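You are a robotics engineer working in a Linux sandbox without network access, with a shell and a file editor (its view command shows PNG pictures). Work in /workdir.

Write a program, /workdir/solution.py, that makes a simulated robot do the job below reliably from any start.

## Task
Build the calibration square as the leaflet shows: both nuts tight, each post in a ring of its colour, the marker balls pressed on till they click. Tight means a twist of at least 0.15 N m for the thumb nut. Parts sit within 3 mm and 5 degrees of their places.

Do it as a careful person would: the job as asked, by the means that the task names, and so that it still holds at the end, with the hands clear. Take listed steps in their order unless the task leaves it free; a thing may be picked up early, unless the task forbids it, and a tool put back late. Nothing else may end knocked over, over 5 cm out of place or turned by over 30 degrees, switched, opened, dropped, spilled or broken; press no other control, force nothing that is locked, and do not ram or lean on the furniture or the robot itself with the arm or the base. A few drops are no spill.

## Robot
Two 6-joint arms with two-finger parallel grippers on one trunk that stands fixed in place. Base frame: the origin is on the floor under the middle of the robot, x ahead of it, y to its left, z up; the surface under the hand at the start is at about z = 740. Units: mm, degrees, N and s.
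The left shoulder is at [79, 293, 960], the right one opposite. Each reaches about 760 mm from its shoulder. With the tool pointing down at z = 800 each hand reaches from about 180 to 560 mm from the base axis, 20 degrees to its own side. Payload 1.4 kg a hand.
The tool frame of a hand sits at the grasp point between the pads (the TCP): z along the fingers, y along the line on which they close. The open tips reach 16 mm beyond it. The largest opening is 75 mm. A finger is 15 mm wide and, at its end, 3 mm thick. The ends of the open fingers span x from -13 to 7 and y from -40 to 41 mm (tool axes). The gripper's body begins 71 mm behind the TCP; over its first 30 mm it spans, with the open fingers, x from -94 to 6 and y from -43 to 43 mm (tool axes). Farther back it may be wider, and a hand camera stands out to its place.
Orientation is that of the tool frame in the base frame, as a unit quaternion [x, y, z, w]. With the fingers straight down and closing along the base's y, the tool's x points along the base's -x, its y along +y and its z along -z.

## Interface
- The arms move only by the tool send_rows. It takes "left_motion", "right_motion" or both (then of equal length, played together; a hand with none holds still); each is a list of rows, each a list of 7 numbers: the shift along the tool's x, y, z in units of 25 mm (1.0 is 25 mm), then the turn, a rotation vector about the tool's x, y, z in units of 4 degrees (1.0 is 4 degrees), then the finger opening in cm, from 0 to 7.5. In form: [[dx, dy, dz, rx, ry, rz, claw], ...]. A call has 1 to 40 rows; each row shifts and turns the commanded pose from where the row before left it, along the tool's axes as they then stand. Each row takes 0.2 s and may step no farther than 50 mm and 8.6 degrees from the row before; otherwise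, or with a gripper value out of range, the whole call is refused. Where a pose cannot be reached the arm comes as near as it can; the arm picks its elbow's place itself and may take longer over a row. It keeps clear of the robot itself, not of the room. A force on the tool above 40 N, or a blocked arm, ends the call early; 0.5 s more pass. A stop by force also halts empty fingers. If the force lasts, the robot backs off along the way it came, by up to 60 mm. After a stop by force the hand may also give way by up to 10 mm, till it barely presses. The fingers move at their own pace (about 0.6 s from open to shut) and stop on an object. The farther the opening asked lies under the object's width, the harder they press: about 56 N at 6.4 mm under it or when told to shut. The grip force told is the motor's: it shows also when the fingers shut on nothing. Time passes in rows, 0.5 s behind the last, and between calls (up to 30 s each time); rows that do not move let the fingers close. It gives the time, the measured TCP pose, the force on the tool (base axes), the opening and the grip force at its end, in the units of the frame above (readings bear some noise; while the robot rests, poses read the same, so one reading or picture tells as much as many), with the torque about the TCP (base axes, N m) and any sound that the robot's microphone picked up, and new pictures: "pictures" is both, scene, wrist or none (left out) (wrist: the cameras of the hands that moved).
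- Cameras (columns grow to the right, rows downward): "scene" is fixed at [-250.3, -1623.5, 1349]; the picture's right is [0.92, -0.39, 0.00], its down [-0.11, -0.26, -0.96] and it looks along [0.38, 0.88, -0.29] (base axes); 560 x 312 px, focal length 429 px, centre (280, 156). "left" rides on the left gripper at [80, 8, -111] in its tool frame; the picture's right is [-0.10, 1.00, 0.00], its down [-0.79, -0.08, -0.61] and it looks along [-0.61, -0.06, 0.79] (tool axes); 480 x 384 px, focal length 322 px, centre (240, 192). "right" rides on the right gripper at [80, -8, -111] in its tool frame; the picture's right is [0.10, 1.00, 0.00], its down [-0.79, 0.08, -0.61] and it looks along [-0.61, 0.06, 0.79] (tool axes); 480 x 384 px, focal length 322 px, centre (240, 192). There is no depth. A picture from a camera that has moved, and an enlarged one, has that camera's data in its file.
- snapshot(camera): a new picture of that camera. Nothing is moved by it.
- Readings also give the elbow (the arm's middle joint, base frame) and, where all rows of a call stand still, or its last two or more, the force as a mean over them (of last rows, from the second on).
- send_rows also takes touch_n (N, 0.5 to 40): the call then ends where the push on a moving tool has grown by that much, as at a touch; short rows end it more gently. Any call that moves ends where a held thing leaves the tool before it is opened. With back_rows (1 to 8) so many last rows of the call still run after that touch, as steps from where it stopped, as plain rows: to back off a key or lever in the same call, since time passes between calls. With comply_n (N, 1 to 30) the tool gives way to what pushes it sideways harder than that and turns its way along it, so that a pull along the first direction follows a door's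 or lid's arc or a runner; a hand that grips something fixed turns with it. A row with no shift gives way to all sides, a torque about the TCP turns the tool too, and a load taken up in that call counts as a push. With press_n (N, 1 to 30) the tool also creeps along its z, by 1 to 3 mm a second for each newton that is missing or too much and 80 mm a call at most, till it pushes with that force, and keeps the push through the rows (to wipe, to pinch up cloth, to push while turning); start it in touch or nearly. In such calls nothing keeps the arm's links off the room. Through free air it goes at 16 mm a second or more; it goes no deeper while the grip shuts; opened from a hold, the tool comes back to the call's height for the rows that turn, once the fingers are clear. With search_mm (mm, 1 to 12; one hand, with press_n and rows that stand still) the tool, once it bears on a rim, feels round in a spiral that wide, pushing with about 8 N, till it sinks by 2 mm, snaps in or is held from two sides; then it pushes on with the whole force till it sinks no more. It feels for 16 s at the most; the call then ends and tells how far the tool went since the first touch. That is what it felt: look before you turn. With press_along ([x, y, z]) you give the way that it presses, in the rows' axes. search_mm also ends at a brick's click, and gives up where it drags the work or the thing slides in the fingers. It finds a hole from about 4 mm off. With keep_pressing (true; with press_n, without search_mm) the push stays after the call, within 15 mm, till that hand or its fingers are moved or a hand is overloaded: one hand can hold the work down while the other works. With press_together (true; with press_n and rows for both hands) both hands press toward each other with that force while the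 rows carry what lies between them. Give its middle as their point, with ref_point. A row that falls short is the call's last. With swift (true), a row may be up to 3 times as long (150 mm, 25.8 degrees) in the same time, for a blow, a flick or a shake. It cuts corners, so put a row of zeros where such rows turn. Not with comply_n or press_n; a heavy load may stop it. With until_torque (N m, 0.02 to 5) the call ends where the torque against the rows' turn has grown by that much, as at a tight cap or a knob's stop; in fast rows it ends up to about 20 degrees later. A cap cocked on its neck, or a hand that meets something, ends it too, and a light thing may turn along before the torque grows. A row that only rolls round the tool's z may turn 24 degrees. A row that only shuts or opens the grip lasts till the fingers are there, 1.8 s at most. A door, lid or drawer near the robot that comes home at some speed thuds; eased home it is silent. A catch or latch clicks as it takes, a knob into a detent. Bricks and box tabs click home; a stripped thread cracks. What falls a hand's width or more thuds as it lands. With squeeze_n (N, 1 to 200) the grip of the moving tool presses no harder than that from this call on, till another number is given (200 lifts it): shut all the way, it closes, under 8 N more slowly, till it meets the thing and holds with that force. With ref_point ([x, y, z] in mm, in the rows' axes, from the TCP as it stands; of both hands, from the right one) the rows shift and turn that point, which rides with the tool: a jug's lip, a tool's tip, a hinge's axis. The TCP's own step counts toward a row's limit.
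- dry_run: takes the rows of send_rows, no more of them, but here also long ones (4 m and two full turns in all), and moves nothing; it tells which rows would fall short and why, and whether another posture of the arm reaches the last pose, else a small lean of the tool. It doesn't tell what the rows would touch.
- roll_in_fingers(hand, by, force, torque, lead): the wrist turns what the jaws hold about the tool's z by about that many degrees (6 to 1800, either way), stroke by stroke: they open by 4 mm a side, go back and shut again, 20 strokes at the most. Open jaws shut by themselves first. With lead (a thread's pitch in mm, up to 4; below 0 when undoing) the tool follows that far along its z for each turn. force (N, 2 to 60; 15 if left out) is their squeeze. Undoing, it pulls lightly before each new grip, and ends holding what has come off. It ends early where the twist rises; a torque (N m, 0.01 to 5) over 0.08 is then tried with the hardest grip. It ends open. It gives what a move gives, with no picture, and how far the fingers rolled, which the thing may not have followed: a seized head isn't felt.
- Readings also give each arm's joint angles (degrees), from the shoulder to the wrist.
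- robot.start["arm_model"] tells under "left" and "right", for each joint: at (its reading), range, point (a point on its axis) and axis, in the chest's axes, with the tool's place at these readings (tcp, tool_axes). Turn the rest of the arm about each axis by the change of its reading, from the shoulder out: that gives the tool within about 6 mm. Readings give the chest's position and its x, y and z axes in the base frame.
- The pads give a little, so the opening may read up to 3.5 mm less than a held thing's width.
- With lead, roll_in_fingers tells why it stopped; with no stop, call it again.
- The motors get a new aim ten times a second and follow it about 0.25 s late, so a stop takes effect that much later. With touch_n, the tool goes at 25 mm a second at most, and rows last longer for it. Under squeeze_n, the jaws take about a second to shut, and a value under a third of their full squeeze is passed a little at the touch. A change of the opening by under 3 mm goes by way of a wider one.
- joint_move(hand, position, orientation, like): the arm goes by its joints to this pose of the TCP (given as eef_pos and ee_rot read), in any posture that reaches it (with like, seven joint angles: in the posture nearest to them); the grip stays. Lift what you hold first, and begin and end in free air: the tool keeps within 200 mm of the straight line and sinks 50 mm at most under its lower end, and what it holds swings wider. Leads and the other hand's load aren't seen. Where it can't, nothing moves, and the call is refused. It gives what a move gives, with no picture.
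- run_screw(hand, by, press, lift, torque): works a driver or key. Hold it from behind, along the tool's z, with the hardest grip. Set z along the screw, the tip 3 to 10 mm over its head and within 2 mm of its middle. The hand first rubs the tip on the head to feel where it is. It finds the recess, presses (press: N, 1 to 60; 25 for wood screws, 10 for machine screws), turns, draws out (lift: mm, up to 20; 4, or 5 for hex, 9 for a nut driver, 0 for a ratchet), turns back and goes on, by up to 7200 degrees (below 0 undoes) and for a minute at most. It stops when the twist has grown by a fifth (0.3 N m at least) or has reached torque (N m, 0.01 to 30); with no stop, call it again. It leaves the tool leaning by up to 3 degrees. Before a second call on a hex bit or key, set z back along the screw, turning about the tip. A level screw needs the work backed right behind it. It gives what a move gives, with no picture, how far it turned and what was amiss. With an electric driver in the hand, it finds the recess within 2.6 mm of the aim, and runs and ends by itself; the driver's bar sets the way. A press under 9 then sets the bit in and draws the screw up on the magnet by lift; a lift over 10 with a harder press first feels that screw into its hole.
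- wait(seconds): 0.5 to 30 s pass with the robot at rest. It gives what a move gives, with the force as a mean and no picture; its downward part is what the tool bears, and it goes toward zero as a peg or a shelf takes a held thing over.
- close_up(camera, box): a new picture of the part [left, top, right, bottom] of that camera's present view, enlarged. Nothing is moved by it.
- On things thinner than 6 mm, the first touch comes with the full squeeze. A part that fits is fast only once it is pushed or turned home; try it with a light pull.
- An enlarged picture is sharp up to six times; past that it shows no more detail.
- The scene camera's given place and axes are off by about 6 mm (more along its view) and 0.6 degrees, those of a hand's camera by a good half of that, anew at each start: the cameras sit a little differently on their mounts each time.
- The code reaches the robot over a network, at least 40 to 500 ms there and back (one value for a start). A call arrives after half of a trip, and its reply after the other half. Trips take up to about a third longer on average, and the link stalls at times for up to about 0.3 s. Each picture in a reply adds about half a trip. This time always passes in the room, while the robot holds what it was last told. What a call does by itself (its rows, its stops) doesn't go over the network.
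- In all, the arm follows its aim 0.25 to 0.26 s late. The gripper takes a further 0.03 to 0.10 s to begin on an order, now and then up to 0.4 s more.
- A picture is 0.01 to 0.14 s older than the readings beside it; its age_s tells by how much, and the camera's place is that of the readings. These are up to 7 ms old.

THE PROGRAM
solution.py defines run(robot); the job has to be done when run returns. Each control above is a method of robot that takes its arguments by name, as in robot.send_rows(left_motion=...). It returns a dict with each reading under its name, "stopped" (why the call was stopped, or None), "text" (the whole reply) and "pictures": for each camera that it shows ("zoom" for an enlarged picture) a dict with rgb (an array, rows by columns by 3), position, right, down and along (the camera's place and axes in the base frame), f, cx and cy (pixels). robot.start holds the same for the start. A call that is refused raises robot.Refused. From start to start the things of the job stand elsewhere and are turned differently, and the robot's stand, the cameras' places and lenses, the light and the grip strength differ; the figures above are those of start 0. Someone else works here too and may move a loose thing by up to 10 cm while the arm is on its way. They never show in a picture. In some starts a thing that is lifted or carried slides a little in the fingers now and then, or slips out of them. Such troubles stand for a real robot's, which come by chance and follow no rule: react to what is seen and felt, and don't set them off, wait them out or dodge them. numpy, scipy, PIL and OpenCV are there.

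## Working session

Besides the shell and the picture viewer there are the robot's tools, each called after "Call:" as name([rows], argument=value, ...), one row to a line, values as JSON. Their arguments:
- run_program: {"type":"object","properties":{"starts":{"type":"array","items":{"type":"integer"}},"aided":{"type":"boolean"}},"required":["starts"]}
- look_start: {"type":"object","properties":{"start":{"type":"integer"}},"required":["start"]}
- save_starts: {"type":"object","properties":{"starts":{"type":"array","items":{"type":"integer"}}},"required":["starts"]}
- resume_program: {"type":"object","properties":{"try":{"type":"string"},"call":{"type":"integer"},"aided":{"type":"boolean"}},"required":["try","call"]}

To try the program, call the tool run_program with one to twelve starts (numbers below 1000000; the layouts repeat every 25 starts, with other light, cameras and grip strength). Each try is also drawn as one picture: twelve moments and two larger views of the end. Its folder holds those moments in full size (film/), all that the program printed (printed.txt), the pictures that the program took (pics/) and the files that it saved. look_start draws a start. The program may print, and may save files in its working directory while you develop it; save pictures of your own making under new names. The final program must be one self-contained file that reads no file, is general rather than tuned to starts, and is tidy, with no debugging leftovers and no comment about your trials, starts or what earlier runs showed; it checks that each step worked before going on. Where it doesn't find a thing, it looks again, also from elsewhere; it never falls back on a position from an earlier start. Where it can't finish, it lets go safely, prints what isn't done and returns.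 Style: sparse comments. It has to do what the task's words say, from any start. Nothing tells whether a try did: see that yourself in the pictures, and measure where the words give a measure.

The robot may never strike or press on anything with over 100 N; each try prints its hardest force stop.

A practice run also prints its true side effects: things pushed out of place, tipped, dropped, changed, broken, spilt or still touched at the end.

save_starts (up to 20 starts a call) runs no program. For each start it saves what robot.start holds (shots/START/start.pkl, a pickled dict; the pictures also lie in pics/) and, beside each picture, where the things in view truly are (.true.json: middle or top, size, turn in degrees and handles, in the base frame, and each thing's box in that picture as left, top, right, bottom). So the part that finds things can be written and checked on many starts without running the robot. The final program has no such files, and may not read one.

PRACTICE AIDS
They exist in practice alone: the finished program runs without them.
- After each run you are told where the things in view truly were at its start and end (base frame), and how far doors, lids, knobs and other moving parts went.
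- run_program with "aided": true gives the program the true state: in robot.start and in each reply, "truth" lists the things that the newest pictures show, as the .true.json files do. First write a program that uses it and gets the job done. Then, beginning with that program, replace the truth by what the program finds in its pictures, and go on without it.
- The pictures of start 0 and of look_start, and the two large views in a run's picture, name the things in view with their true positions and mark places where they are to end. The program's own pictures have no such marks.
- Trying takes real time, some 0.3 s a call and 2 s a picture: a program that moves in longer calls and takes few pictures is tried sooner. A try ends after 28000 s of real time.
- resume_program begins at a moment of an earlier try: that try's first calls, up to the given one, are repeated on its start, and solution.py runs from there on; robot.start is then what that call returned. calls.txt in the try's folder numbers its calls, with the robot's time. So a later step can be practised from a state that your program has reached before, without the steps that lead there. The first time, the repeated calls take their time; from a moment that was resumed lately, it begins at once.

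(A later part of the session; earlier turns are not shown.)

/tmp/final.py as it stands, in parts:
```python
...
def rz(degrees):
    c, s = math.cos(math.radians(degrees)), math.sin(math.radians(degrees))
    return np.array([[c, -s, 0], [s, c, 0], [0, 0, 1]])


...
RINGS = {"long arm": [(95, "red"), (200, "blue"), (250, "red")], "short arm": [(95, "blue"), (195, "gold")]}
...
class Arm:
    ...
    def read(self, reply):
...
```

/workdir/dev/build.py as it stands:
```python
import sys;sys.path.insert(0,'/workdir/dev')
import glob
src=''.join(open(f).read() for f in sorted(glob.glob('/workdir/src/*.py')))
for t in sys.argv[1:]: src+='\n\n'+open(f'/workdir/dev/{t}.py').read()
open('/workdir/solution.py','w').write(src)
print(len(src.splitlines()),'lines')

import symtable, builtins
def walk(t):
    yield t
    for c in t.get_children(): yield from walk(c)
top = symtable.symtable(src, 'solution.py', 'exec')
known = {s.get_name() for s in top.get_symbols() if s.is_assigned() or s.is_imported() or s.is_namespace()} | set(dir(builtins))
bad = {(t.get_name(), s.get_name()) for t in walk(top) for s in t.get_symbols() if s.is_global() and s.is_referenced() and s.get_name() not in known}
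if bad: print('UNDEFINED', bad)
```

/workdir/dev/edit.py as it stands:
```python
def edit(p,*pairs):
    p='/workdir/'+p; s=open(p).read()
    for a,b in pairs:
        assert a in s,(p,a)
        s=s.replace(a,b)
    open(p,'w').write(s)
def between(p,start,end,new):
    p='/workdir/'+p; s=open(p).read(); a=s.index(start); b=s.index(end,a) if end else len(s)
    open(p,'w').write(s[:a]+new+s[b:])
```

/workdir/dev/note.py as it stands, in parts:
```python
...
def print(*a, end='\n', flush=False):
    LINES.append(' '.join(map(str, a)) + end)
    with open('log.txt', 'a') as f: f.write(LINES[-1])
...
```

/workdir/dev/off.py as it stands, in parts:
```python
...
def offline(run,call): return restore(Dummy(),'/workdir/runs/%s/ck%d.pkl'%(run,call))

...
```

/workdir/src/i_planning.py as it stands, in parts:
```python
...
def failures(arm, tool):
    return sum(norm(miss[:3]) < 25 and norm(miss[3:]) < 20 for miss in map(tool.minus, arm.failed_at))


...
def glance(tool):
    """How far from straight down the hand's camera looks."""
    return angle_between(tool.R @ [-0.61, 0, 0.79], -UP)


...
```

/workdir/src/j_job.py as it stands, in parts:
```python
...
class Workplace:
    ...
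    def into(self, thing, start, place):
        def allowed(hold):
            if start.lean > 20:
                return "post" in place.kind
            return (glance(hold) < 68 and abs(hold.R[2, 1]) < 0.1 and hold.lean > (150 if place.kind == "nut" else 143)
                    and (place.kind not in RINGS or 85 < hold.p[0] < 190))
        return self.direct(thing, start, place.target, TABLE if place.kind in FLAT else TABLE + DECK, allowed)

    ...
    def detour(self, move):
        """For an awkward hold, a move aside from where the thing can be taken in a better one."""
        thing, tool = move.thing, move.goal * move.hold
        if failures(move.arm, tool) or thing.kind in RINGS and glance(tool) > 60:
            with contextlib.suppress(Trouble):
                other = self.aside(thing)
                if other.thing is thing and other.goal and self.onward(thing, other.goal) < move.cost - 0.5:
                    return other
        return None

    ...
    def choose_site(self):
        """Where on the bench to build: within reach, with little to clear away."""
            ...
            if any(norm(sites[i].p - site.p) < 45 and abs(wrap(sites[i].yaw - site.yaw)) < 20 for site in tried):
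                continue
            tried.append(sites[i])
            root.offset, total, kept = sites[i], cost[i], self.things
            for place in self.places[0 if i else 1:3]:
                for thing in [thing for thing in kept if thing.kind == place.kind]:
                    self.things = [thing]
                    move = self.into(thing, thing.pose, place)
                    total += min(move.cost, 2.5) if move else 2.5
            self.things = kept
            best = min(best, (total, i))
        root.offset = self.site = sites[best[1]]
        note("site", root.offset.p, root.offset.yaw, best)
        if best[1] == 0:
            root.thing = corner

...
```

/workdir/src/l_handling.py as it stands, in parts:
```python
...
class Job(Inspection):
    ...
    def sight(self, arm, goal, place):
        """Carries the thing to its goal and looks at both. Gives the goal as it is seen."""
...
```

```bash
cd /workdir; cat src/l_handling.py; cat src/z_run.txt
```

```text
# ---------------------------------------------------------------- handling the parts

class Descent:
    """Lowers the held thing to its goal, watching one point of it."""

    STEP = 6.5

    def __init__(self, arm, goal, point):
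        self.arm, self.goal, self.point, self.tool = arm, goal, point, goal * arm.grip.inverse

    @property
    def miss(self):
        return (self.arm.tool * self.arm.grip)(self.point) - self.goal(self.point)

    def joints(self, miss):
        return self.arm.must_reach(self.tool.shifted(miss), 1)

    def line_up(self, height, allowed):
        for trial in range(7):
            self.arm.approach(self.tool.raised(height), 12)
            if norm(self.miss[:2]) < allowed + 0.08 * trial and self.miss[2] > height - 2.5:
                break
        note("  hover", trial, self.miss - height * UP)
        self.lead = self.arm.aim - self.joints(self.miss * [0.5, 0.5, 1])

    def sink(self):
        """Goes down in short steps, so that the push stays light. Ends where the thing stops."""
        while True:
            height = self.miss[2]
            aims = eased(self.arm.aim, self.joints((height - self.STEP) * UP) + self.lead, 3)
            self.arm.follow(aims + aims[-1:])
            print(" %.1f,%.1f,%.1f" % tuple(self.miss), end="")
            if not -4 < self.miss[2] < height - 3:
                return

    def push(self, force):
        arm = self.arm
        aim = arm.q + arm.yielding(arm.q, force, arm.grip(self.point)) - arm.sag(arm.q)
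        reply = arm.follow(eased(arm.aim, aim, 3) + [aim])
        note(" pushed", force, self.miss, arm.force, extras(reply))
        return reply

    def wiggle(self):
        """Frees an arm that is on its stud but has caught on the corner's block or dowel."""
        arm = self.arm
        for way in ((1, 5, 0), (1, -5, 0), (5, 0, 0), (-4, 0, 0)):
            line = arm.line(arm.tool, self.goal.R @ way - self.miss * [1, 1, 0], 2.0)
            aims = arm.track(line - arm.sag(arm.q), 1.0, 0.02)
            arm.follow(aims + aims[-1:])
            note("wiggled", self.goal.R.T @ self.miss)
            if self.miss[2] < 7.5:
                break
        self.sink()

    def feel_in(self, slack):
        self.sink()
        for _ in range(2):
            height = self.miss[2]
            if self.arm.held.kind in RINGS and 7 < height < 14:
                self.wiggle()
            elif height > slack:
                self.push(5 if self.arm.held.kind in RINGS else 8)
                if self.miss[2] < height - 1.5:
                    self.sink()
        note("  sunk", turn_of(self.arm.tool.R @ self.tool.R.T), self.arm.force)
        return self.miss[2] <= slack and (slack > 7 or norm(self.miss[:2]) < 4 and self.miss[2] > -3.8)

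    def click_on(self, slack):
        """A ball that has clicked holds on to its post, and must not be lifted again."""
        arm = self.arm
        arm.clicked = False
        with contextlib.suppress(Stopped):
            self.sink()
            for force in (8, 12, 16):
                if not arm.clicked and -2.5 < self.miss[2] < (PIN + 2 if force < 10 else slack):
                    self.push(force)
        return arm.clicked


class Job(Inspection):
    def come_down(self, arm, tool, rise, allowed):
        for _ in range(4):
            arm.approach(tool, rise)
            miss = tool.inverse * arm.tool
            if np.all(np.abs(miss.p) < allowed):
                break
            note("  again", miss.p)
            arm.lift(rise)

    def look_from(self, arm, tool, opening=None):
        self.travel(arm, arm.must_reach(tool.raised(10)), opening)
        return Look(arm, arm.approach(tool, 10, picture=True))

    def other_views(self, arm, thing):
        """Pictures of a thing from other sides. A fallen post is seen best from over one of its ends."""
        if thing.fallen_post:
            cloud = self.bench.cloud(self.things)
            for rise, tilt, flip in itertools.product((40, 70), (0, 15, -10), (0, 180)):
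                tool = Pose(thing.middle + rise * UP, rz(heading(thing.pose.R[:, 2]) + flip) @ DOWN @ ry(tilt))
                if (all(arm.joints_for(pose, margin=3) is not None for pose in (tool, tool.raised(10)))
                        and clearance(cloud, tool, 40) > 10):
                    return [self.look_from(arm, tool, 40)]
        return list(self.views_of(thing.middle, 2, arms=[arm]))

    def reach_for(self, move):
        """Looks at a thing from close by and brings the fingers to it."""
        arm, thing, hold = move.arm, move.thing, move.hold
        thing.pose = move.start
        lookout = (thing.pose * hold).raised(move.rise - 10)
        poor_view = (thing.fallen_post and not 28 < glance(lookout) < 60
                     or self.bench.hides(thing.middle, (lookout * arm.eye()).p))
        shares = (0.15, 0.5) if thing.kind in RINGS else ()
        for from_elsewhere in [True] if poor_view else [False, True]:
            views = self.other_views(arm, thing) if from_elsewhere else []
            look = self.look_from(arm, lookout, move.width + LEEWAY)
            fits = [(fit, view) for view in views or [look]
                    for fit in [measure([view], thing.kind, thing.pose, 5, self.screens(thing), 0.15, *shares)] if fit]
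            show(look, [(thing.shape, fits[0][0].pose if fits else thing.pose)])
            if fits:
                break
        else:
            raise Lost(thing)
        fit, view = max(fits, key=lambda option: option[0].support * option[0].shown)
        self.notice(look, thing)
        note("seen", offset(thing, fit.pose, thing.pose), fit.support, fit.count)
        thing.pose = without_spin(thing, fit.pose, thing.pose)
        settle(thing)
        thing.votes += ends_agree(view, thing.kind, thing.pose) if thing.fallen_post else 0
        if thing.votes < 0:
            thing.pose, thing.votes = end_for_end(thing.kind, thing.pose), -thing.votes
            raise Trouble(f"the {thing.kind} lies the other way round")
        self.come_down(arm, thing.pose * hold, move.rise - 10, [2.0, 3.0, 2.0])

    def drag(self, move):
        arm, thing = move.arm, move.thing
        self.reach_for(move)
        thing.doubtful, thing.pose = True, [*move.swept()][-1]
        arm.follow(arm.track(arm.line(arm.tool, move.shift, 4.0), 1.5))
        note("dragged", arm.tool.p, arm.force)
        arm.lift(move.rise)

    def pick(self, move):
        arm, thing, hold = move.arm, move.thing, move.hold
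        self.reach_for(move)
        arm.set_opening(0)
        miss = (thing.pose * hold).inverse * arm.tool
        if not move.width - 4.5 < arm.width < move.width + 2:
            raise Lost(thing)
        arm.grip = (hold * Pose(miss.p * [1, 0, 1], ry(turn_of(miss.R)[1]))).inverse
        arm.held = thing
        arm.lift(move.rise)
        note("closed", arm.width, miss.p)

    def first_free(self, arm, options, default):
        """The cheapest of some poses that the hand can take with its load."""
        cloud = self.bench.cloud(self.besides(arm.held))
        for _, pose in sorted(options, key=lambda option: option[0]):
            if (all(arm.joints_for(p, margin=2) is not None for p in (pose, pose.raised(10))) and min(
                    clearance(cloud, pose, arm.width), load_clearance(cloud, arm.held.shape, pose * arm.grip)) > 10):
                return pose
        return default

    def vantage(self, arm, tool, thing):
        """The pose next to tool from which the camera sees a thing past the hand's load."""
        toward = (thing.middle - tool.p) * [1, 1, 0]
        poses = [tool.shifted(part * toward + side * tool.R[:, 1] + rise * UP) for part, side, rise in
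                 itertools.product((0, 0.3, 0.6, 0.9), (0, -45, 45, -80, 80), (0, 30, 60))]
        return self.first_free(arm, [(norm(pose.p - tool.p) / 400 - min(arm.share_seen(pose, thing), 0.75), pose)
                                     for pose in poses], tool)

    def over_bare_bench(self, arm, tool):
        """The pose next to tool from which the camera sees the hand's load against the bare bench."""
        room, options = self.bench.room_among(self.besides(arm.held)), []
        for distance, way, rise in itertools.product((45, 80, 120), ring_points(8), (15, 50)):
            pose = tool.shifted(distance * way + rise * UP)
            eye = (pose * arm.eye()).p
            rays = (pose * arm.grip)(surface(arm.held.kind)[::5]) - eye
            behind = eye + rays * ((TABLE - eye[2]) / np.minimum(rays[:, 2:], -1))
            options.append((norm(pose.p - tool.p) / 25 - np.minimum(room[self.bench.cells(behind)], 25).mean(), pose))
        return self.first_free(arm, options, tool)

    def check_grip(self, look):
        """Whether the held thing sits in the fingers as it did."""
        arm, thing, pose = look.arm, look.arm.held, look.tool * look.arm.grip
        fit = Fit([look], HELD[thing.kind], pose, [0.7, 0.7, 0.7, 0.3, 1.0, 0.7], 2.5, frame=look.tool.R)
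        note("grip", np.kron(np.eye(2), look.tool.R.T) @ offset(thing, fit.pose, pose), fit.support, fit.count)
        good = fit.support > (0.8 if thing.kind == "ball" else 0.6) and norm(offset(thing, fit.pose, pose)[:3]) < 1.2
        if good:
            arm.grip = look.tool.inverse * without_spin(thing, fit.pose, pose)
        look.screens.append((thing.shape, look.tool * arm.grip))
        return good

    def find_grip(self, look):
        """Measures a held thing that may have slid down or swung between the pads."""
        arm, thing, tool, best = look.arm, look.arm.held, look.tool, (0.4, None)
        for turn, drop in itertools.product((0, 7, -7, 15, -15, 25, -25), (0, 4, 8, 12, 17)):
            if best[0] < 0.85:
                start = (tool * Pose(10 * UP, ry(turn)) * Pose(-10 * UP) * arm.grip).raised(-drop)
                fit = Fit([look], HELD[thing.kind], start, [0.7, 0.7, 4, 5 if turn else 2, 0.3, 0.7], 4,
                          frame=rz(heading(tool.R[:, 1])))
                best = max(best, (fit.support - 0.1 * (turn != 0) - drop / 300, fit.pose), key=lambda option: option[0])
        show(look, [(HELD[thing.kind], best[1] or tool * arm.grip)])
        if not best[1]:
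            raise Trouble(f"cannot see the {thing.kind} in the fingers")
        note("REGRIP", np.kron(np.eye(2), tool.R.T) @ offset(thing, best[1], tool * arm.grip), best[0])
        arm.grip = tool.inverse * without_spin(thing, best[1], tool * arm.grip)

    def sight(self, arm, goal, place):
        """Carries the thing to its goal and looks at both. Gives the goal as it is seen."""
        depth = SEATS[place.kind][0] if place else 0
        base = place and place.carrier and place.base
        for first in (True, False):
            lookout = (goal * arm.grip.inverse).raised(depth + (28 if "post" in arm.held.kind else 16))
            aside = base and arm.share_seen(lookout, base.thing) < 0.3
            if aside:
                lookout = self.vantage(arm, lookout.raised(8), base.thing)
            look = self.look_from(arm, lookout)
            if self.check_grip(look) or not first:
                break
            self.find_grip(self.look_from(arm, self.over_bare_bench(arm, lookout)))
        if base:
            spin = 15 * round((place.target.inverse * goal).yaw / 15)
            goal = self.see_target(look, place) * Pose(R=rz(spin))
        self.notice(look, arm.held)
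        del look.screens[-1]
        show(look, [(HELD[arm.held.kind], look.tool * arm.grip)] + ([(SEATED[place.carrier.kind], place.carrier.pose)] if base else []))
        if aside:
            self.travel(arm, arm.must_reach((goal * arm.grip.inverse).raised(depth + 20)))
        return goal

    def put(self, arm, goal, place):
        """Brings the held thing down on its goal, trying a little beside it if it does not go in."""
        depth, key, slack = SEATS[place.kind] if place else (0, ORIGIN, 8)
        for trial in range(9):
            goal = self.sight(arm, goal, place)
            beside = rz(137 * trial)[:, 0] * np.clip(0.3 * (trial - 1), 0, 1.2)
            descent = Descent(arm, goal.shifted(beside), key if depth else arm.grip.inverse.p)
            descent.line_up(depth + 3.5, 0.5 if depth else 2.5)
            if not place and arm.held.shape.spin == 0:
                arm.approach(descent.tool.raised(0.5), 12)
                return descent
            if descent.click_on(slack) if place and place.kind == "ball" else descent.feel_in(slack):
                return descent
            arm.lift(depth + 20 - descent.miss[2])
            if trial and any(thing.doubtful for thing in self.things):
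                break
        raise Trouble(f"the {arm.held.kind} does not go in")

    def let_go(self, descent, place, rise):
        arm, thing = descent.arm, descent.arm.held
        arm.relax()
        pose = descent.goal.shifted(descent.miss * [1, 1, 0])
        arm.set_opening(arm.width + LEEWAY - 2)
        thing.pose, arm.held = pose, None
        if place:
            place.thing = thing
        look = Look(arm, arm.lift(rise - 5, picture=True))
        if place and place.kind not in FLAT:
            thing.doubtful = not self.sits([look], place)
        else:
            fit = Fit([look], thing.shape, pose, [3, 3, 2, 1, 1, 3], 4, self.screens(thing))
            note("left at", offset(thing, fit.pose, pose), fit.support, fit.count, extras(arm.reply))
            thing.pose = without_spin(thing, fit.pose, pose)
            thing.doubtful = fit.support < 0.5 or place and norm(offset(thing, fit.pose, pose)) > 4.5
            settle(thing)
        show(look, [(SEATED[thing.kind], thing.pose)])
        self.notice(look, thing)

    def transfer(self, move, place):
        """Takes a thing to its goal. A pose of the hand at which that fails is less likely to be chosen again."""
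        arm = move.arm
        note('MOVE', move.thing.kind, arm.side, 'place' if place else 'aside', move.start.p, move.goal and move.goal.p, move.cost, 180 - (move.start * move.hold).lean)
        try:
            if isinstance(move, Drag):
                return self.drag(move)
            if not arm.held:  # dev
                self.pick(move)  # dev
            # final: self.pick(move)
            checkpoint(self, move, place)
            self.let_go(self.put(arm, move.goal, place), place, move.rise)
        except Trouble:
            arm.failed_at.append((move.goal if arm.held else move.start) * move.hold)
            raise

    # ------------------------------------------------------------ squaring and tightening

    def screwing(self, place, push, arms):
        cloud = self.bench.cloud(self.besides(place.thing))
        best = max((Screwing(arm, place, cloud, push) for arm in arms), key=lambda option: len(option.yaws))
        if len(best.yaws) < 12:
            raise Trouble("no room to turn the nut")
        return best

    def square_up(self, place):
        """Takes the play out of an arm by pinching it where it should lie."""
        for _ in range(4):
            if not self.sits(list(self.views_of(place.pose((45, 0, DECK)), 2, 190)), place):
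                raise Lost(place.thing)
            if abs(wrap(place.pose.yaw - place.target.yaw)) < 0.6:
                return
            cloud, options = self.bench.cloud(self.things), []
            for arm, x, flip, tilt in itertools.product(self.arms, range(110, int(LENGTH[place.kind]) - 10, 20),
                                                        (0, 180), (-30, -15, 0, 15, 30)):
                hold = Pose((x, 0, 13), rz(flip) @ ry(tilt) @ DOWN) * Pose((0, 0, -9))
                cost, _ = stance(arm, [place.target], hold, 32 + LEEWAY, 30, cloud, TABLE)
                options.append((cost + abs(tilt) / 100 - x / 150, arm, place.target * hold))
            cost, arm, tool = min(options, key=lambda option: option[0])
            if cost == np.inf:
                return
            self.travel(arm, arm.must_reach(tool.raised(30)), 32 + LEEWAY)
            self.come_down(arm, tool, 14, [3, 0.6, 3])
            arm.set_opening(0)
            note("pinched", (tool.inverse * arm.tool).p, arm.width)
            arm.set_opening(32 + LEEWAY)
            arm.lift(30)

    def turn_nut(self, place):
        high = nut_height(place) > NEARLY_DOWN + 0.5
        if not high:
            self.square_up(place.carrier)
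        screwing = self.screwing(place, 10 if high else 22, self.arms)
        arm, yaw = screwing.arm, screwing.yaws[-1]
        self.travel(arm, arm.must_reach(screwing.tool(yaw).raised(35)), 40)
        look = Look(arm, arm.approach(screwing.tool(yaw).raised(22), 10, picture=True))
        fit = Fit([look], place.thing.shape, place.pose, [3, 3, 0.5, 0.2, 0.2, 1], 4)
        note("nut", fit.pose.p - place.pose.p, fit.support)
        if fit.support < 0.5:
            raise Lost(place.thing)
        place.thing.pose = Pose(fit.pose.p)
        self.come_down(arm, screwing.tool(yaw), 20, [1.5, 1.0, 1.5])
        screwing.run_down() if high else screwing.tighten()
        place.tight = not high
        arm.lift(35)

    # ------------------------------------------------------------ setting things right

    def set_down(self, arm):
        """Puts the held thing on a free spot, as it sits in the fingers."""
        thing, cloud = arm.held, self.bench.cloud(self.besides(arm.held))
        thing.pose = arm.tool * arm.grip
        level = swing(thing.pose.R @ thing.rest.R[2], UP) @ thing.pose.R
        options = [(c + 2 * reach_cost(arm, p), pose.shifted(p)) for pose, spots, cost in self.free_spots(
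            thing, [rz(yaw) @ level for yaw in range(0, 360, 30)]) for c, p in zip(cost, spots)]
        for _, pose in sorted(options, key=lambda option: option[0]):
            tool = pose * arm.grip.inverse
            if stance(arm, [pose], arm.grip.inverse, arm.width + LEEWAY, 40, cloud, TABLE - 20)[0] < 1:
                pose = pose.raised(max(0, TABLE + 1 - tool(hand_shape(round(arm.width)).corners)[:, 2].min()))
                self.travel(arm, arm.must_reach((pose * arm.grip.inverse).raised(25)))
                descent = Descent(arm, pose, arm.grip.inverse.p)
                descent.line_up(12, 3)
                descent.sink()
                return self.let_go(descent, None, 40)
        raise Trouble(f"no room to put the {thing.kind} down")

    def withdraw(self, arm):
        """Frees the hand after a step that went wrong."""
        arm.resume()
        if arm.held:
            arm.held.pose = arm.tool * arm.grip
            if arm.width < 6:
                arm.held.pose = arm.held.pose.raised(TABLE - arm.held.floor)
                arm.held.doubtful, arm.held = True, None
        if arm.tool.p[2] < TABLE + 130:
            if not arm.held and arm.opening == 0 and arm.width > 3:
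                arm.set_opening(arm.width + LEEWAY)
            if arm.joints_for(arm.tool.raised(30)) is not None:
                arm.lift(30)
        if arm.held:
            self.set_down(arm)

    def advance(self):
        """Does the next thing. False once nothing is left to do."""
        if self.bench is None:
            self.survey()
        for thing in self.things:
            if thing.doubtful:
                places = [place for place in self.places if place.thing is thing]
                self.inspect(places) if places else self.find_again(thing)
                return True
        for kind, count in KIT.items():
            if sum(thing.kind == kind for thing in self.things) < count:
                self.things.append(self.seek(kind))
                return True
        if self.site is None:
            self.choose_site()
        checkpoint(self)
        for step in self.steps:
            loose_nuts = [place for place in step if place.kind == "nut" and not place.tight]
            if not all(place.thing for place in step):
                self.transfer(*self.next_move(step))
            elif loose_nuts:
                self.turn_nut(max(loose_nuts, key=nut_height))
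            else:
                continue
            return True
        self.inspect(self.places)
        return not all(place.thing for place in self.places)

    def undone(self):
        return [f"{place.kind} {'not tight' if place.thing else 'not in place'}" for place in self.places
                if not place.thing or place.kind == "nut" and not place.tight]

    def build(self):
        """Works until the square is built, or until nothing has come of many steps. True if it is built."""
        fewest, idle, troubled = np.inf, 0, False
        while idle < 36:
            left = len(self.undone()) + sum(not place.thing for place in self.places)
            fewest, idle = min(fewest, left), 0 if left < fewest else idle + 1
            try:
                for arm in self.arms * troubled:
                    self.withdraw(arm)
                troubled = False
                if not self.advance():
                    return True
            except (Trouble, ValueError, self.robot.Refused) as trouble:
                note("TROUBLE:", trouble, '' if isinstance(trouble, Trouble) else traceback.format_exc()[-700:])
                idle, troubled = idle + 2, True
                if isinstance(trouble, Lost):
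                    trouble.thing.doubtful = True
        return False

    def finish(self):
        """Puts down what is still held and takes both hands out of the way."""
        for arm in self.arms:
            for step in (self.withdraw, self.park):
                with contextlib.suppress(Trouble, ValueError, self.robot.Refused):
                    step(arm)



def run(robot):
    job, built = Job(robot), False
    try:
        built = job.build()
    except Exception as error:
        print("Stopped by an error:", repr(error))
    job.finish()
    print("The square is built." if built else "Not done: " + (", ".join(job.undone()) or "the last check") + ".")
```

```bash
cd /workdir; grep -n "def failures" -A6 src/*.py; cat dev/t_a.py; ls runs | tail -12; grep -h -B1 -A2 " pushed 5" runs/05[012]*/log.txt runs/049*/log.txt | cut -c1-210 | head -90
```

```text
src/i_planning.py:58:def failures(arm, tool):
src/i_planning.py-59-    return sum(norm(miss[:3]) < 25 and norm(miss[3:]) < 20 for miss in map(tool.minus, arm.failed_at))
src/i_planning.py-60-
src/i_planning.py-61-
src/i_planning.py-62-def stance(arm, poses, hold, opening, rise, cloud, floor):
src/i_planning.py-63-    """The cost and the best of a part's equal poses for one hold."""
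src/i_planning.py-64-    options, best = [], (np.inf, None)

def run(robot):
    job, move, place = begin(robot, RESUME)
    try:
        if move:
            advance = job.advance
            def once():
                job.advance = advance; job.transfer(move, place); return True
            job.advance = once
        done = job.build()
        checkpoint(job)
        note('RESULT', done, job.undone())
        job.finish()
    except Exception: print(traceback.format_exc()); builtins.print(traceback.format_exc()[-500:])
    finally: job.robot.save(); summary()
RESUME = None
051_start52
051_start53
051_start58
051_start61
051_start62
051_start63
051_start64
052_start52
052_start65
052_start66
052_start68
052_start69
[v12]   hover 1 [-0.2 0.0 -0.2]
 0.1,0.1,21.9 0.3,0.5,19.6  pushed 5 [0.9 -1.5 18.0] [-0.5 -0.2 0.1]
 -0.2,1.1,16.9  pushed 5 [0.4 -0.2 15.6] [-1.4 -0.4 1.4]
   sunk [0.3 0.4 -0.4] [-1.4 -0.4 1.4]
 grip [0.0 0.0 0.0 0.0 0.0 0.0] 0.0 0
--
[v14]   hover 1 [0.3 0.0 0.2]
 0.6,0.1,21.6 0.7,0.1,19.0  pushed 5 [0.6 -3.7 11.9] [0.1 0.5 -1.9]
 0.3,-2.0,4.3 1.2,-1.9,-0.0 1.8,-1.6,-1.1   sunk [-0.7 -0.4 0.3] [-2.1 -0.1 5.0]
 left at [0.2 0.4 1.4 0.1 -0.0 0.1] 0.32 118
--
[v6]   hover 2 [-0.1 -0.0 0.6]
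 -0.5,0.5,22.3 -0.6,0.4,22.3  pushed 5 [-0.0 0.3 21.8] [-3.0 1.0 2.4]
  pushed 5 [-0.3 -0.1 21.8] [-0.2 -0.5 3.6]
   sunk [0.1 -0.1 -0.2] [-0.2 -0.5 3.6]
 grip [-0.1 -0.0 0.1 -0.0 0.0 -0.0] 0.92 421
--
[v10]   hover 3 [-0.3 -0.4 -0.2]
 -0.0,-0.0,21.5 0.2,0.1,20.7  pushed 5 [0.3 -0.6 20.4] [0.4 0.5 3.4]
  pushed 5 [0.9 -1.1 20.5] [0.1 1.3 2.8]
   sunk [0.0 -0.0 -0.4] [0.1 1.3 2.8]
 grip [0.2 0.0 0.2 0.1 1.3 -0.2] 0.87 450
--
[v9]   hover 4 [-0.1 0.1 0.2]
 -0.2,0.1,22.2 -0.1,-0.0,22.1  pushed 5 [0.7 -0.1 21.5] [-2.1 1.3 2.0]
  pushed 5 [0.3 -0.4 21.4] [0.2 -0.5 2.3]
   sunk [-0.0 -0.2 -0.0] [0.2 -0.5 2.3]
 grip [0.0 -0.0 -0.0 -0.0 0.2 -0.0] 0.93 422
--
 wiggled [-0.2 0.3 5.8]
 0.6,0.4,4.2  pushed 5 [1.2 -0.9 1.8] [-0.8 0.8 1.1]
 0.6,-0.1,-1.5 0.7,-0.2,-1.7   sunk [-1.5 -1.2 0.3] [-3.9 -1.2 4.2]
 left at [0.1 1.8 -0.5 0.0 0.0 0.5] 0.75 420
--
[v13]   hover 5 [0.3 0.1 0.3]
 0.7,-0.6,22.6 0.6,-0.7,22.1  pushed 5 [-1.8 1.1 16.7] [-2.4 3.5 -2.0]
 -0.5,0.6,15.7  pushed 5 [-0.8 0.7 11.5] [-7.6 7.7 0.1]
 -0.4,0.5,10.4   sunk [0.7 -0.8 0.2] [-1.1 -1.8 1.8]
 grip [0.0 0.0 0.0 0.0 0.0 0.0] 0.0 0
--
[v15]   hover 3 [0.6 -0.3 -0.3]
 0.7,-0.7,23.0  pushed 5 [-1.0 1.0 17.9] [3.3 -5.9 1.4]
 -0.7,0.8,17.5  pushed 5 [-1.6 0.9 17.3] [-3.0 3.4 0.9]
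   sunk [0.3 0.1 -0.2] [-3.0 3.4 0.9]
 grip [0.0 0.0 0.0 0.0 0.0 0.0] 0.0 0
--
[v19]   hover 2 [0.2 0.4 0.3]
 0.8,-0.4,22.8  pushed 5 [-0.2 -0.4 21.0] [-2.1 4.0 0.0]
 1.2,-1.0,20.8  pushed 5 [0.2 -0.8 17.9] [-1.1 1.2 0.1]
 1.7,-0.7,18.0   sunk [0.0 -0.3 -0.3] [2.5 -4.0 1.4]
 grip [0.0 0.0 0.0 0.0 0.0 0.0] 0.0 0
--
[v23]   hover 4 [-0.1 0.0 -1.2]
 1.1,-1.6,22.9  pushed 5 [0.2 -1.0 20.0] [-3.5 3.6 -1.2]
 1.1,-0.9,20.1  pushed 5 [0.5 -0.9 18.4] [-2.1 3.5 0.6]
 1.3,-0.8,18.0   sunk [-0.3 -0.1 -0.1] [-4.0 4.3 -1.2]
 grip [0.0 0.0 0.0 0.0 0.0 0.0] 0.0 0
--
[v28]   hover 6 [0.6 -0.7 1.1]
 0.9,-1.2,23.3 1.0,-1.2,23.0  pushed 5 [-0.6 0.7 16.0] [-2.8 4.0 -1.0]
 -0.2,0.2,15.6  pushed 5 [-0.5 0.6 12.3] [0.1 -2.5 0.7]
 0.0,0.0,12.6   sunk [0.8 -0.8 -0.1] [0.9 -5.4 0.7]
 grip [0.0 0.0 0.0 0.0 0.0 0.0] 0.0 0
--
[v30]   hover 4 [0.2 -0.1 1.0]
 1.4,-0.2,23.8  pushed 5 [0.4 -0.1 21.7] [-2.0 4.1 -0.2]
 1.5,-0.6,21.6  pushed 5 [0.2 -0.3 19.0] [1.2 -0.4 0.2]
 1.4,-0.4,18.0   sunk [-0.2 -0.1 -0.2] [-2.1 1.7 -0.1]
 grip [0.0 0.0 0.0 0.0 0.0 0.0] 0.0 0
--
[v34]   hover 1 [0.4 0.4 -1.4]
 0.5,0.1,22.9  pushed 5 [-0.1 -0.1 21.0] [1.9 -2.8 1.0]
 0.5,-0.1,20.7  pushed 5 [-0.7 0.4 17.6] [-1.2 2.2 -0.1]
 0.4,0.4,18.0   sunk [0.2 0.2 -0.1] [-2.8 3.1 1.1]
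 grip [0.0 0.0 0.0 0.0 0.0 0.0] 0.0 0
--
[v36]   hover 3 [0.3 0.1 -0.8]
 0.8,-0.5,22.8  pushed 5 [0.3 -0.4 22.0] [0.4 -2.7 0.3]
  pushed 5 [0.4 -0.3 21.7] [-0.4 1.2 0.8]
   sunk [-0.2 0.1 -0.3] [-0.4 1.2 0.8]
 grip [0.0 0.0 0.0 0.0 0.0 0.0] 0.0 0
--
[v38]   hover 6 [0.6 -1.6 2.8]
 0.6,-1.6,23.3 1.3,-2.2,21.4  pushed 5 [0.2 -1.9 19.1] [-1.0 2.0 0.0]
 1.8,-2.8,18.4  pushed 5 [1.6 -2.8 17.9] [0.6 -0.8 0.5]
   sunk [-0.7 -0.3 -0.2] [0.6 -0.8 0.5]
 grip [0.0 0.0 0.0 0.0 0.0 0.0] 0.0 0
--
[v43]   hover 6 [-0.4 0.1 1.7]
 -0.0,-0.4,22.9 0.9,-2.2,22.7  pushed 5 [-0.1 -1.1 17.7] [-0.8 0.8 0.7]
```

```bash
cd /workdir; grep -n "class Move" -A12 src/i_planning.py; sed -n 1,60p src/i_planning.py; cat dev/off.py; ls runs/052_start68 | head -30; grep -n "site" runs/052_start68/log.txt runs/049_start18/log.txt runs/05*_start43/log.txt runs/04*_start43/log.txt 2>/dev/null
```

```text
111:class Move:
112-    def __init__(self, cost, arm, thing, start, goal, hold, width, rise):
113-        self.cost, self.arm, self.thing, self.start, self.goal = cost, arm, thing, start, goal
114-        self.hold, self.width, self.rise = hold, width, rise
115-
116-
117-class Drag(Move):
118-    """Draws a thing over the bench with the shut fingers behind it."""
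119-
120-    def __init__(self, arm, thing, start, hold, shift):
121-        super().__init__(0, arm, thing, start, None, hold, -LEEWAY, 42)
122-        self.shift, tool = shift, start * hold
123-        self.reached = all(arm.joints_for(pose, margin=3) is not None for pose in (tool, tool.shifted(shift)))


# ---------------------------------------------------------------- choosing grasps and ways

FLAT = ("corner piece", *RINGS)

# Point between the pads, turn of the closing line, width there, the point's place along the fingers, and a cost.
GRASPS = {
    "corner piece": [(point, turn + flip, 32, 10, 0.0) for point, turn in (((27, 0, 9), 0), ((0, 27, 9), 90))
                     for flip in (0, 180)],
    **{kind: [((x, 0, 11), flip, 32, 8, (x - 100) / 70) for x in range(100, int(LENGTH[kind]), 27) for flip in (0, 180)]
       + [((x, 0, 15), flip, 32, 10, 2.0) for x in (30, 60) for flip in (0, 180)] for kind in RINGS},
    "nut": [((0, 0, 11), 0, 25.5, 10, 0.0)],
    "level": [((0, 0, 16), 0, 16, 11, 0.0), ((0, 0, 16), 90, 44, 11, 1.5)]
             + [((0, 0, 9), turn, 44, 10, 2.0) for turn in (90, 270)],
    "ball": [((0, 0, 17.5), 0, 21, 9, 0.0)],
    **{colour + " post": [((0, 0, z), 0, 13, 6, z / 100) for z in sorted({25, min(top - 7, 43)})]
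       + [((0, 0, z), 0, 13, 6, 1.5) for z in (17, 34, 54, 65) if z < top - 5]
       for colour, top in POST_TOP.items()}}
TIP_ENDS = np.array([(-4.5, 0, 16), (6, 0, 16)])
LEEWAY = 13


def variants(kind, pose):
    """The poses that look the same."""
    if SHAPES[kind].spin == 0 and pose.lean > 20:
        return [pose]
    return [pose * Pose(R=rz(a)) for a in range(0, 360, SHAPES[kind].spin or 15)]


def clearance(cloud, tool, opening, floor=TABLE):
    """How much room the hand has, beyond what its bulkier parts need anyway."""
    near = tool.local(cloud)
    near = near[(np.abs(near - [0, 0, -110]) < [130, 85, 160]).all(1)]
    solids = hand_shape(round(opening)).solids + WRIST_SHAPE.solids
    return min(min(solid.distance(near).min(initial=40), tool(solid.corners)[:, 2].min() - floor + 6) - need
               for solid, need in zip(solids, (0, 1, 0, 1, 7, 9, 9)))


def clear_of_body(aim):
    """Whether the robot would let the hand be aimed there."""
    near = aim.local(ROBOT_BODY)
    return all(solid.distance(near).min() > 12 for solid in hand_shape(40).solids + WRIST_SHAPE.solids[:1])


def load_clearance(cloud, shape, pose):
    near = pose.local(cloud)
    near = near[((near > shape.corners.min(0) - 30) & (near < shape.corners.max(0) + 30)).all(1)]
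    return min([solid.distance(near).min(initial=30) for solid in shape.solids]
               + [pose(shape.corners)[:, 2].min() - TABLE])


def strain(q):
    edge = np.minimum(q - LOWEST, HIGHEST - q)
    return 0.4 * ramp(-edge, -15, -3).sum() + ramp(-q[2], -45, -12) + 0.002 * abs(q[4]) + 0.001 * abs(q[5])


def failures(arm, tool):
    return sum(norm(miss[:3]) < 25 and norm(miss[3:]) < 20 for miss in map(tool.minus, arm.failed_at))

exec(open('/workdir/dev/load.py').read())
exec(open('/workdir/dev/rec.py').read()); exec(open('/workdir/dev/hooks.py').read())
class Dummy: start={}
def offline(run,call): return restore(Dummy(),'/workdir/runs/%s/ck%d.pkl'%(run,call))

from mont import mont
def vload(run,n):
    side,rgb,white,f,c,cam,tool,width,items=pickle.load(open('/workdir/runs/%s/v%03d.pkl'%(run,n),'rb'))
    v=View({'rgb':rgb,'f':f,'cx':c[0]+.5,'cy':c[1]+.5},zp(cam),white,[(hand_shape(round(width)),zp(tool))]);v.tool=zp(tool);v.width=width
    return v,[(k[0],zp(p)) for k,p in items]
def crop(v,items,point,half=48,scale=5,reach=1.0):
    im=draw(v,items,reach,scale);x,y=np.round(v.project(point)*scale).astype(int);h=half*scale;w=h*5//4
    return cv2.rotate(np.pad(im,((h,h),(w,w),(0,0)))[y:y+2*h,x:x+2*w],cv2.ROTATE_180)

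def note(*a):
    print('', *[str(np.round(x, 2 if np.ndim(x) == 0 else 1).tolist()).replace(', ', ' ') if isinstance(x, (float, np.ndarray)) else x for x in a if not (isinstance(x, dict) and not x)], flush=True)
calls.txt
ck1114.pkl
ck1119.pkl
ck1160.pkl
ck1166.pkl
ck1175.pkl
ck1181.pkl
ck1193.pkl
ck1198.pkl
ck1210.pkl
ck1215.pkl
ck1224.pkl
ck1229.pkl
ck1236.pkl
ck1241.pkl
ck1253.pkl
ck1260.pkl
ck1271.pkl
ck1282.pkl
ck1287.pkl
ck1306.pkl
ck1311.pkl
ck1323.pkl
ck1346.pkl
ck137.pkl
ck142.pkl
ck171.pkl
ck176.pkl
ck208.pkl
ck213.pkl
runs/052_start68/log.txt:2: site [310.0 -140.0 740.0] 0.0 (np.float64(20.224072504106747), np.int64(3169))
runs/049_start18/log.txt:2: site [310.0 -140.0 740.0] 0.0 (np.float64(20.24491820721783), np.int64(3169))
runs/049_start43/log.txt:2: site [310.0 -140.0 740.0] 0.0 (np.float64(20.23607965096275), np.int64(3169))
```

```bash
cd /workdir/dev; cat > /tmp/e1.py <<'E'
import sys; sys.path.insert(0,'/workdir/dev')
from edit import edit
edit('src/i_planning.py',
("""        self.hold, self.width, self.rise = hold, width, rise

""","""        self.hold, self.width, self.rise = hold, width, rise

    @property
    def awkward(self):
        \"\"\"An arm that is held at a slant tends to swing in the fingers when it meets its stud.\"\"\"
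        return self.thing.kind in RINGS and glance(self.goal * self.hold) > 60

"""))
edit('src/j_job.py',
("""        thing, tool = move.thing, move.goal * move.hold
        if failures(move.arm, tool) or thing.kind in RINGS and glance(tool) > 60:
""","""        thing = move.thing
        if move.awkward or failures(move.arm, move.goal * move.hold):
"""),
("total += min(move.cost, 2.5) if move else 2.5","total += min(move.cost + move.awkward, 3) if move else 3"))
edit('src/l_handling.py',
("""        for trial in range(9):
            goal = self.sight(arm, goal, place)
            beside = rz(137 * trial)[:, 0] * np.clip(0.3 * (trial - 1), 0, 1.2)
""","""        earlier = 2 * failures(arm, goal * arm.grip.inverse)
        for trial in range(9):
            goal = self.sight(arm, goal, place)
            beside = rz(137 * (trial + earlier))[:, 0] * np.clip(0.3 * (trial + earlier - 1), 0, 1.2)
"""),
("while idle < 36","while idle < 48"))
E
python /tmp/e1.py; cd ..; python dev/build.py rec note hooks t_a; cat > /tmp/o1.py <<'E'
exec(open('/workdir/dev/off.py').read())
import glob,re,time
for run in ['052_start68','052_start52','052_start65','052_start66','052_start69','051_start61']:
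    ck=min(int(re.findall(r'ck(\d+)',f)[0]) for f in glob.glob('/workdir/runs/%s/ck*.pkl'%run))
    r=offline(run,ck); job=r[0] if isinstance(r,tuple) else r
    print(run,ck,job.site.p,job.site.yaw)
    job.places[0].thing=None
    t=time.time(); job.choose_site(); print(time.time()-t)
    for place in job.places[1:3]:
        kept=job.things
        for th in [t for t in kept if t.kind==place.kind]:
            job.things=[th]; m=job.into(th,th.pose,place); print('  ',place.kind,m and (round(m.cost,2),m.arm.side,round(glance(m.goal*m.hold))))
        job.things=kept
E
python /tmp/o1.py
```

```text
2601 lines
052_start68 28 [ 310. -140.  740.] 0.0
 site [310.0 -140.0 740.0] 0.0 (np.float64(20.724072504106747), np.int64(3169))
3.7707271575927734
   long arm None
   short arm (np.float64(0.05), 'left', 38)
052_start52 28 [ 310. -100.  740.] 0.0
 site [310.0 -100.0 740.0] 0.0 (np.float64(19.675135407155054), np.int64(3217))
3.3804080486297607
   long arm (np.float64(0.18), 'right', 38)
   short arm (np.float64(0.09), 'left', 38)
052_start65 28 [290.  40. 740.] -90.00000000000001
 site [290.0 40.0 740.0] -90.0 (np.float64(11.653717310659408), np.int64(2659))
8.384112358093262
   long arm (np.float64(0.11), 'right', 38)
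   short arm (np.float64(0.05), 'left', 38)
052_start66 28 [ 310. -140.  740.] -14.999999999999996
 site [310.0 -80.0 740.0] -30.0 (np.float64(10.830347779661109), np.int64(3263))
2.22463059425354
   long arm (np.float64(0.37), 'right', 50)
   short arm (np.float64(0.14), 'left', 38)
052_start69 28 [330. -80. 740.] -45.000000000000014
 site [330.0 -80.0 740.0] -45.0 (np.float64(26.12119300122427), np.int64(4006))
9.65843391418457
   long arm None
   short arm (np.float64(0.11), 'left', 38)
051_start61 28 [270. -60. 740.] -30.00000000000003
 site [270.0 -60.0 740.0] -30.0 (np.float64(15.744951278555115), np.int64(1799))
3.8433711528778076
   long arm (np.float64(0.09), 'right', 38)
   short arm (np.float64(0.66), 'right', 62)
```

```bash
cd /workdir; sed -i 's/total += min(move.cost + move.awkward, 3) if move else 3/total += min(move.cost + move.awkward, 2.5) if move else 2.5/' src/j_job.py; cp -r src bak/src_0345; python dev/build.py rec note hooks t_a; nproc; df -h /workdir | tail -1
```

```text
2601 lines
2
/dev/vda        252G   15G   67G  18% /
```

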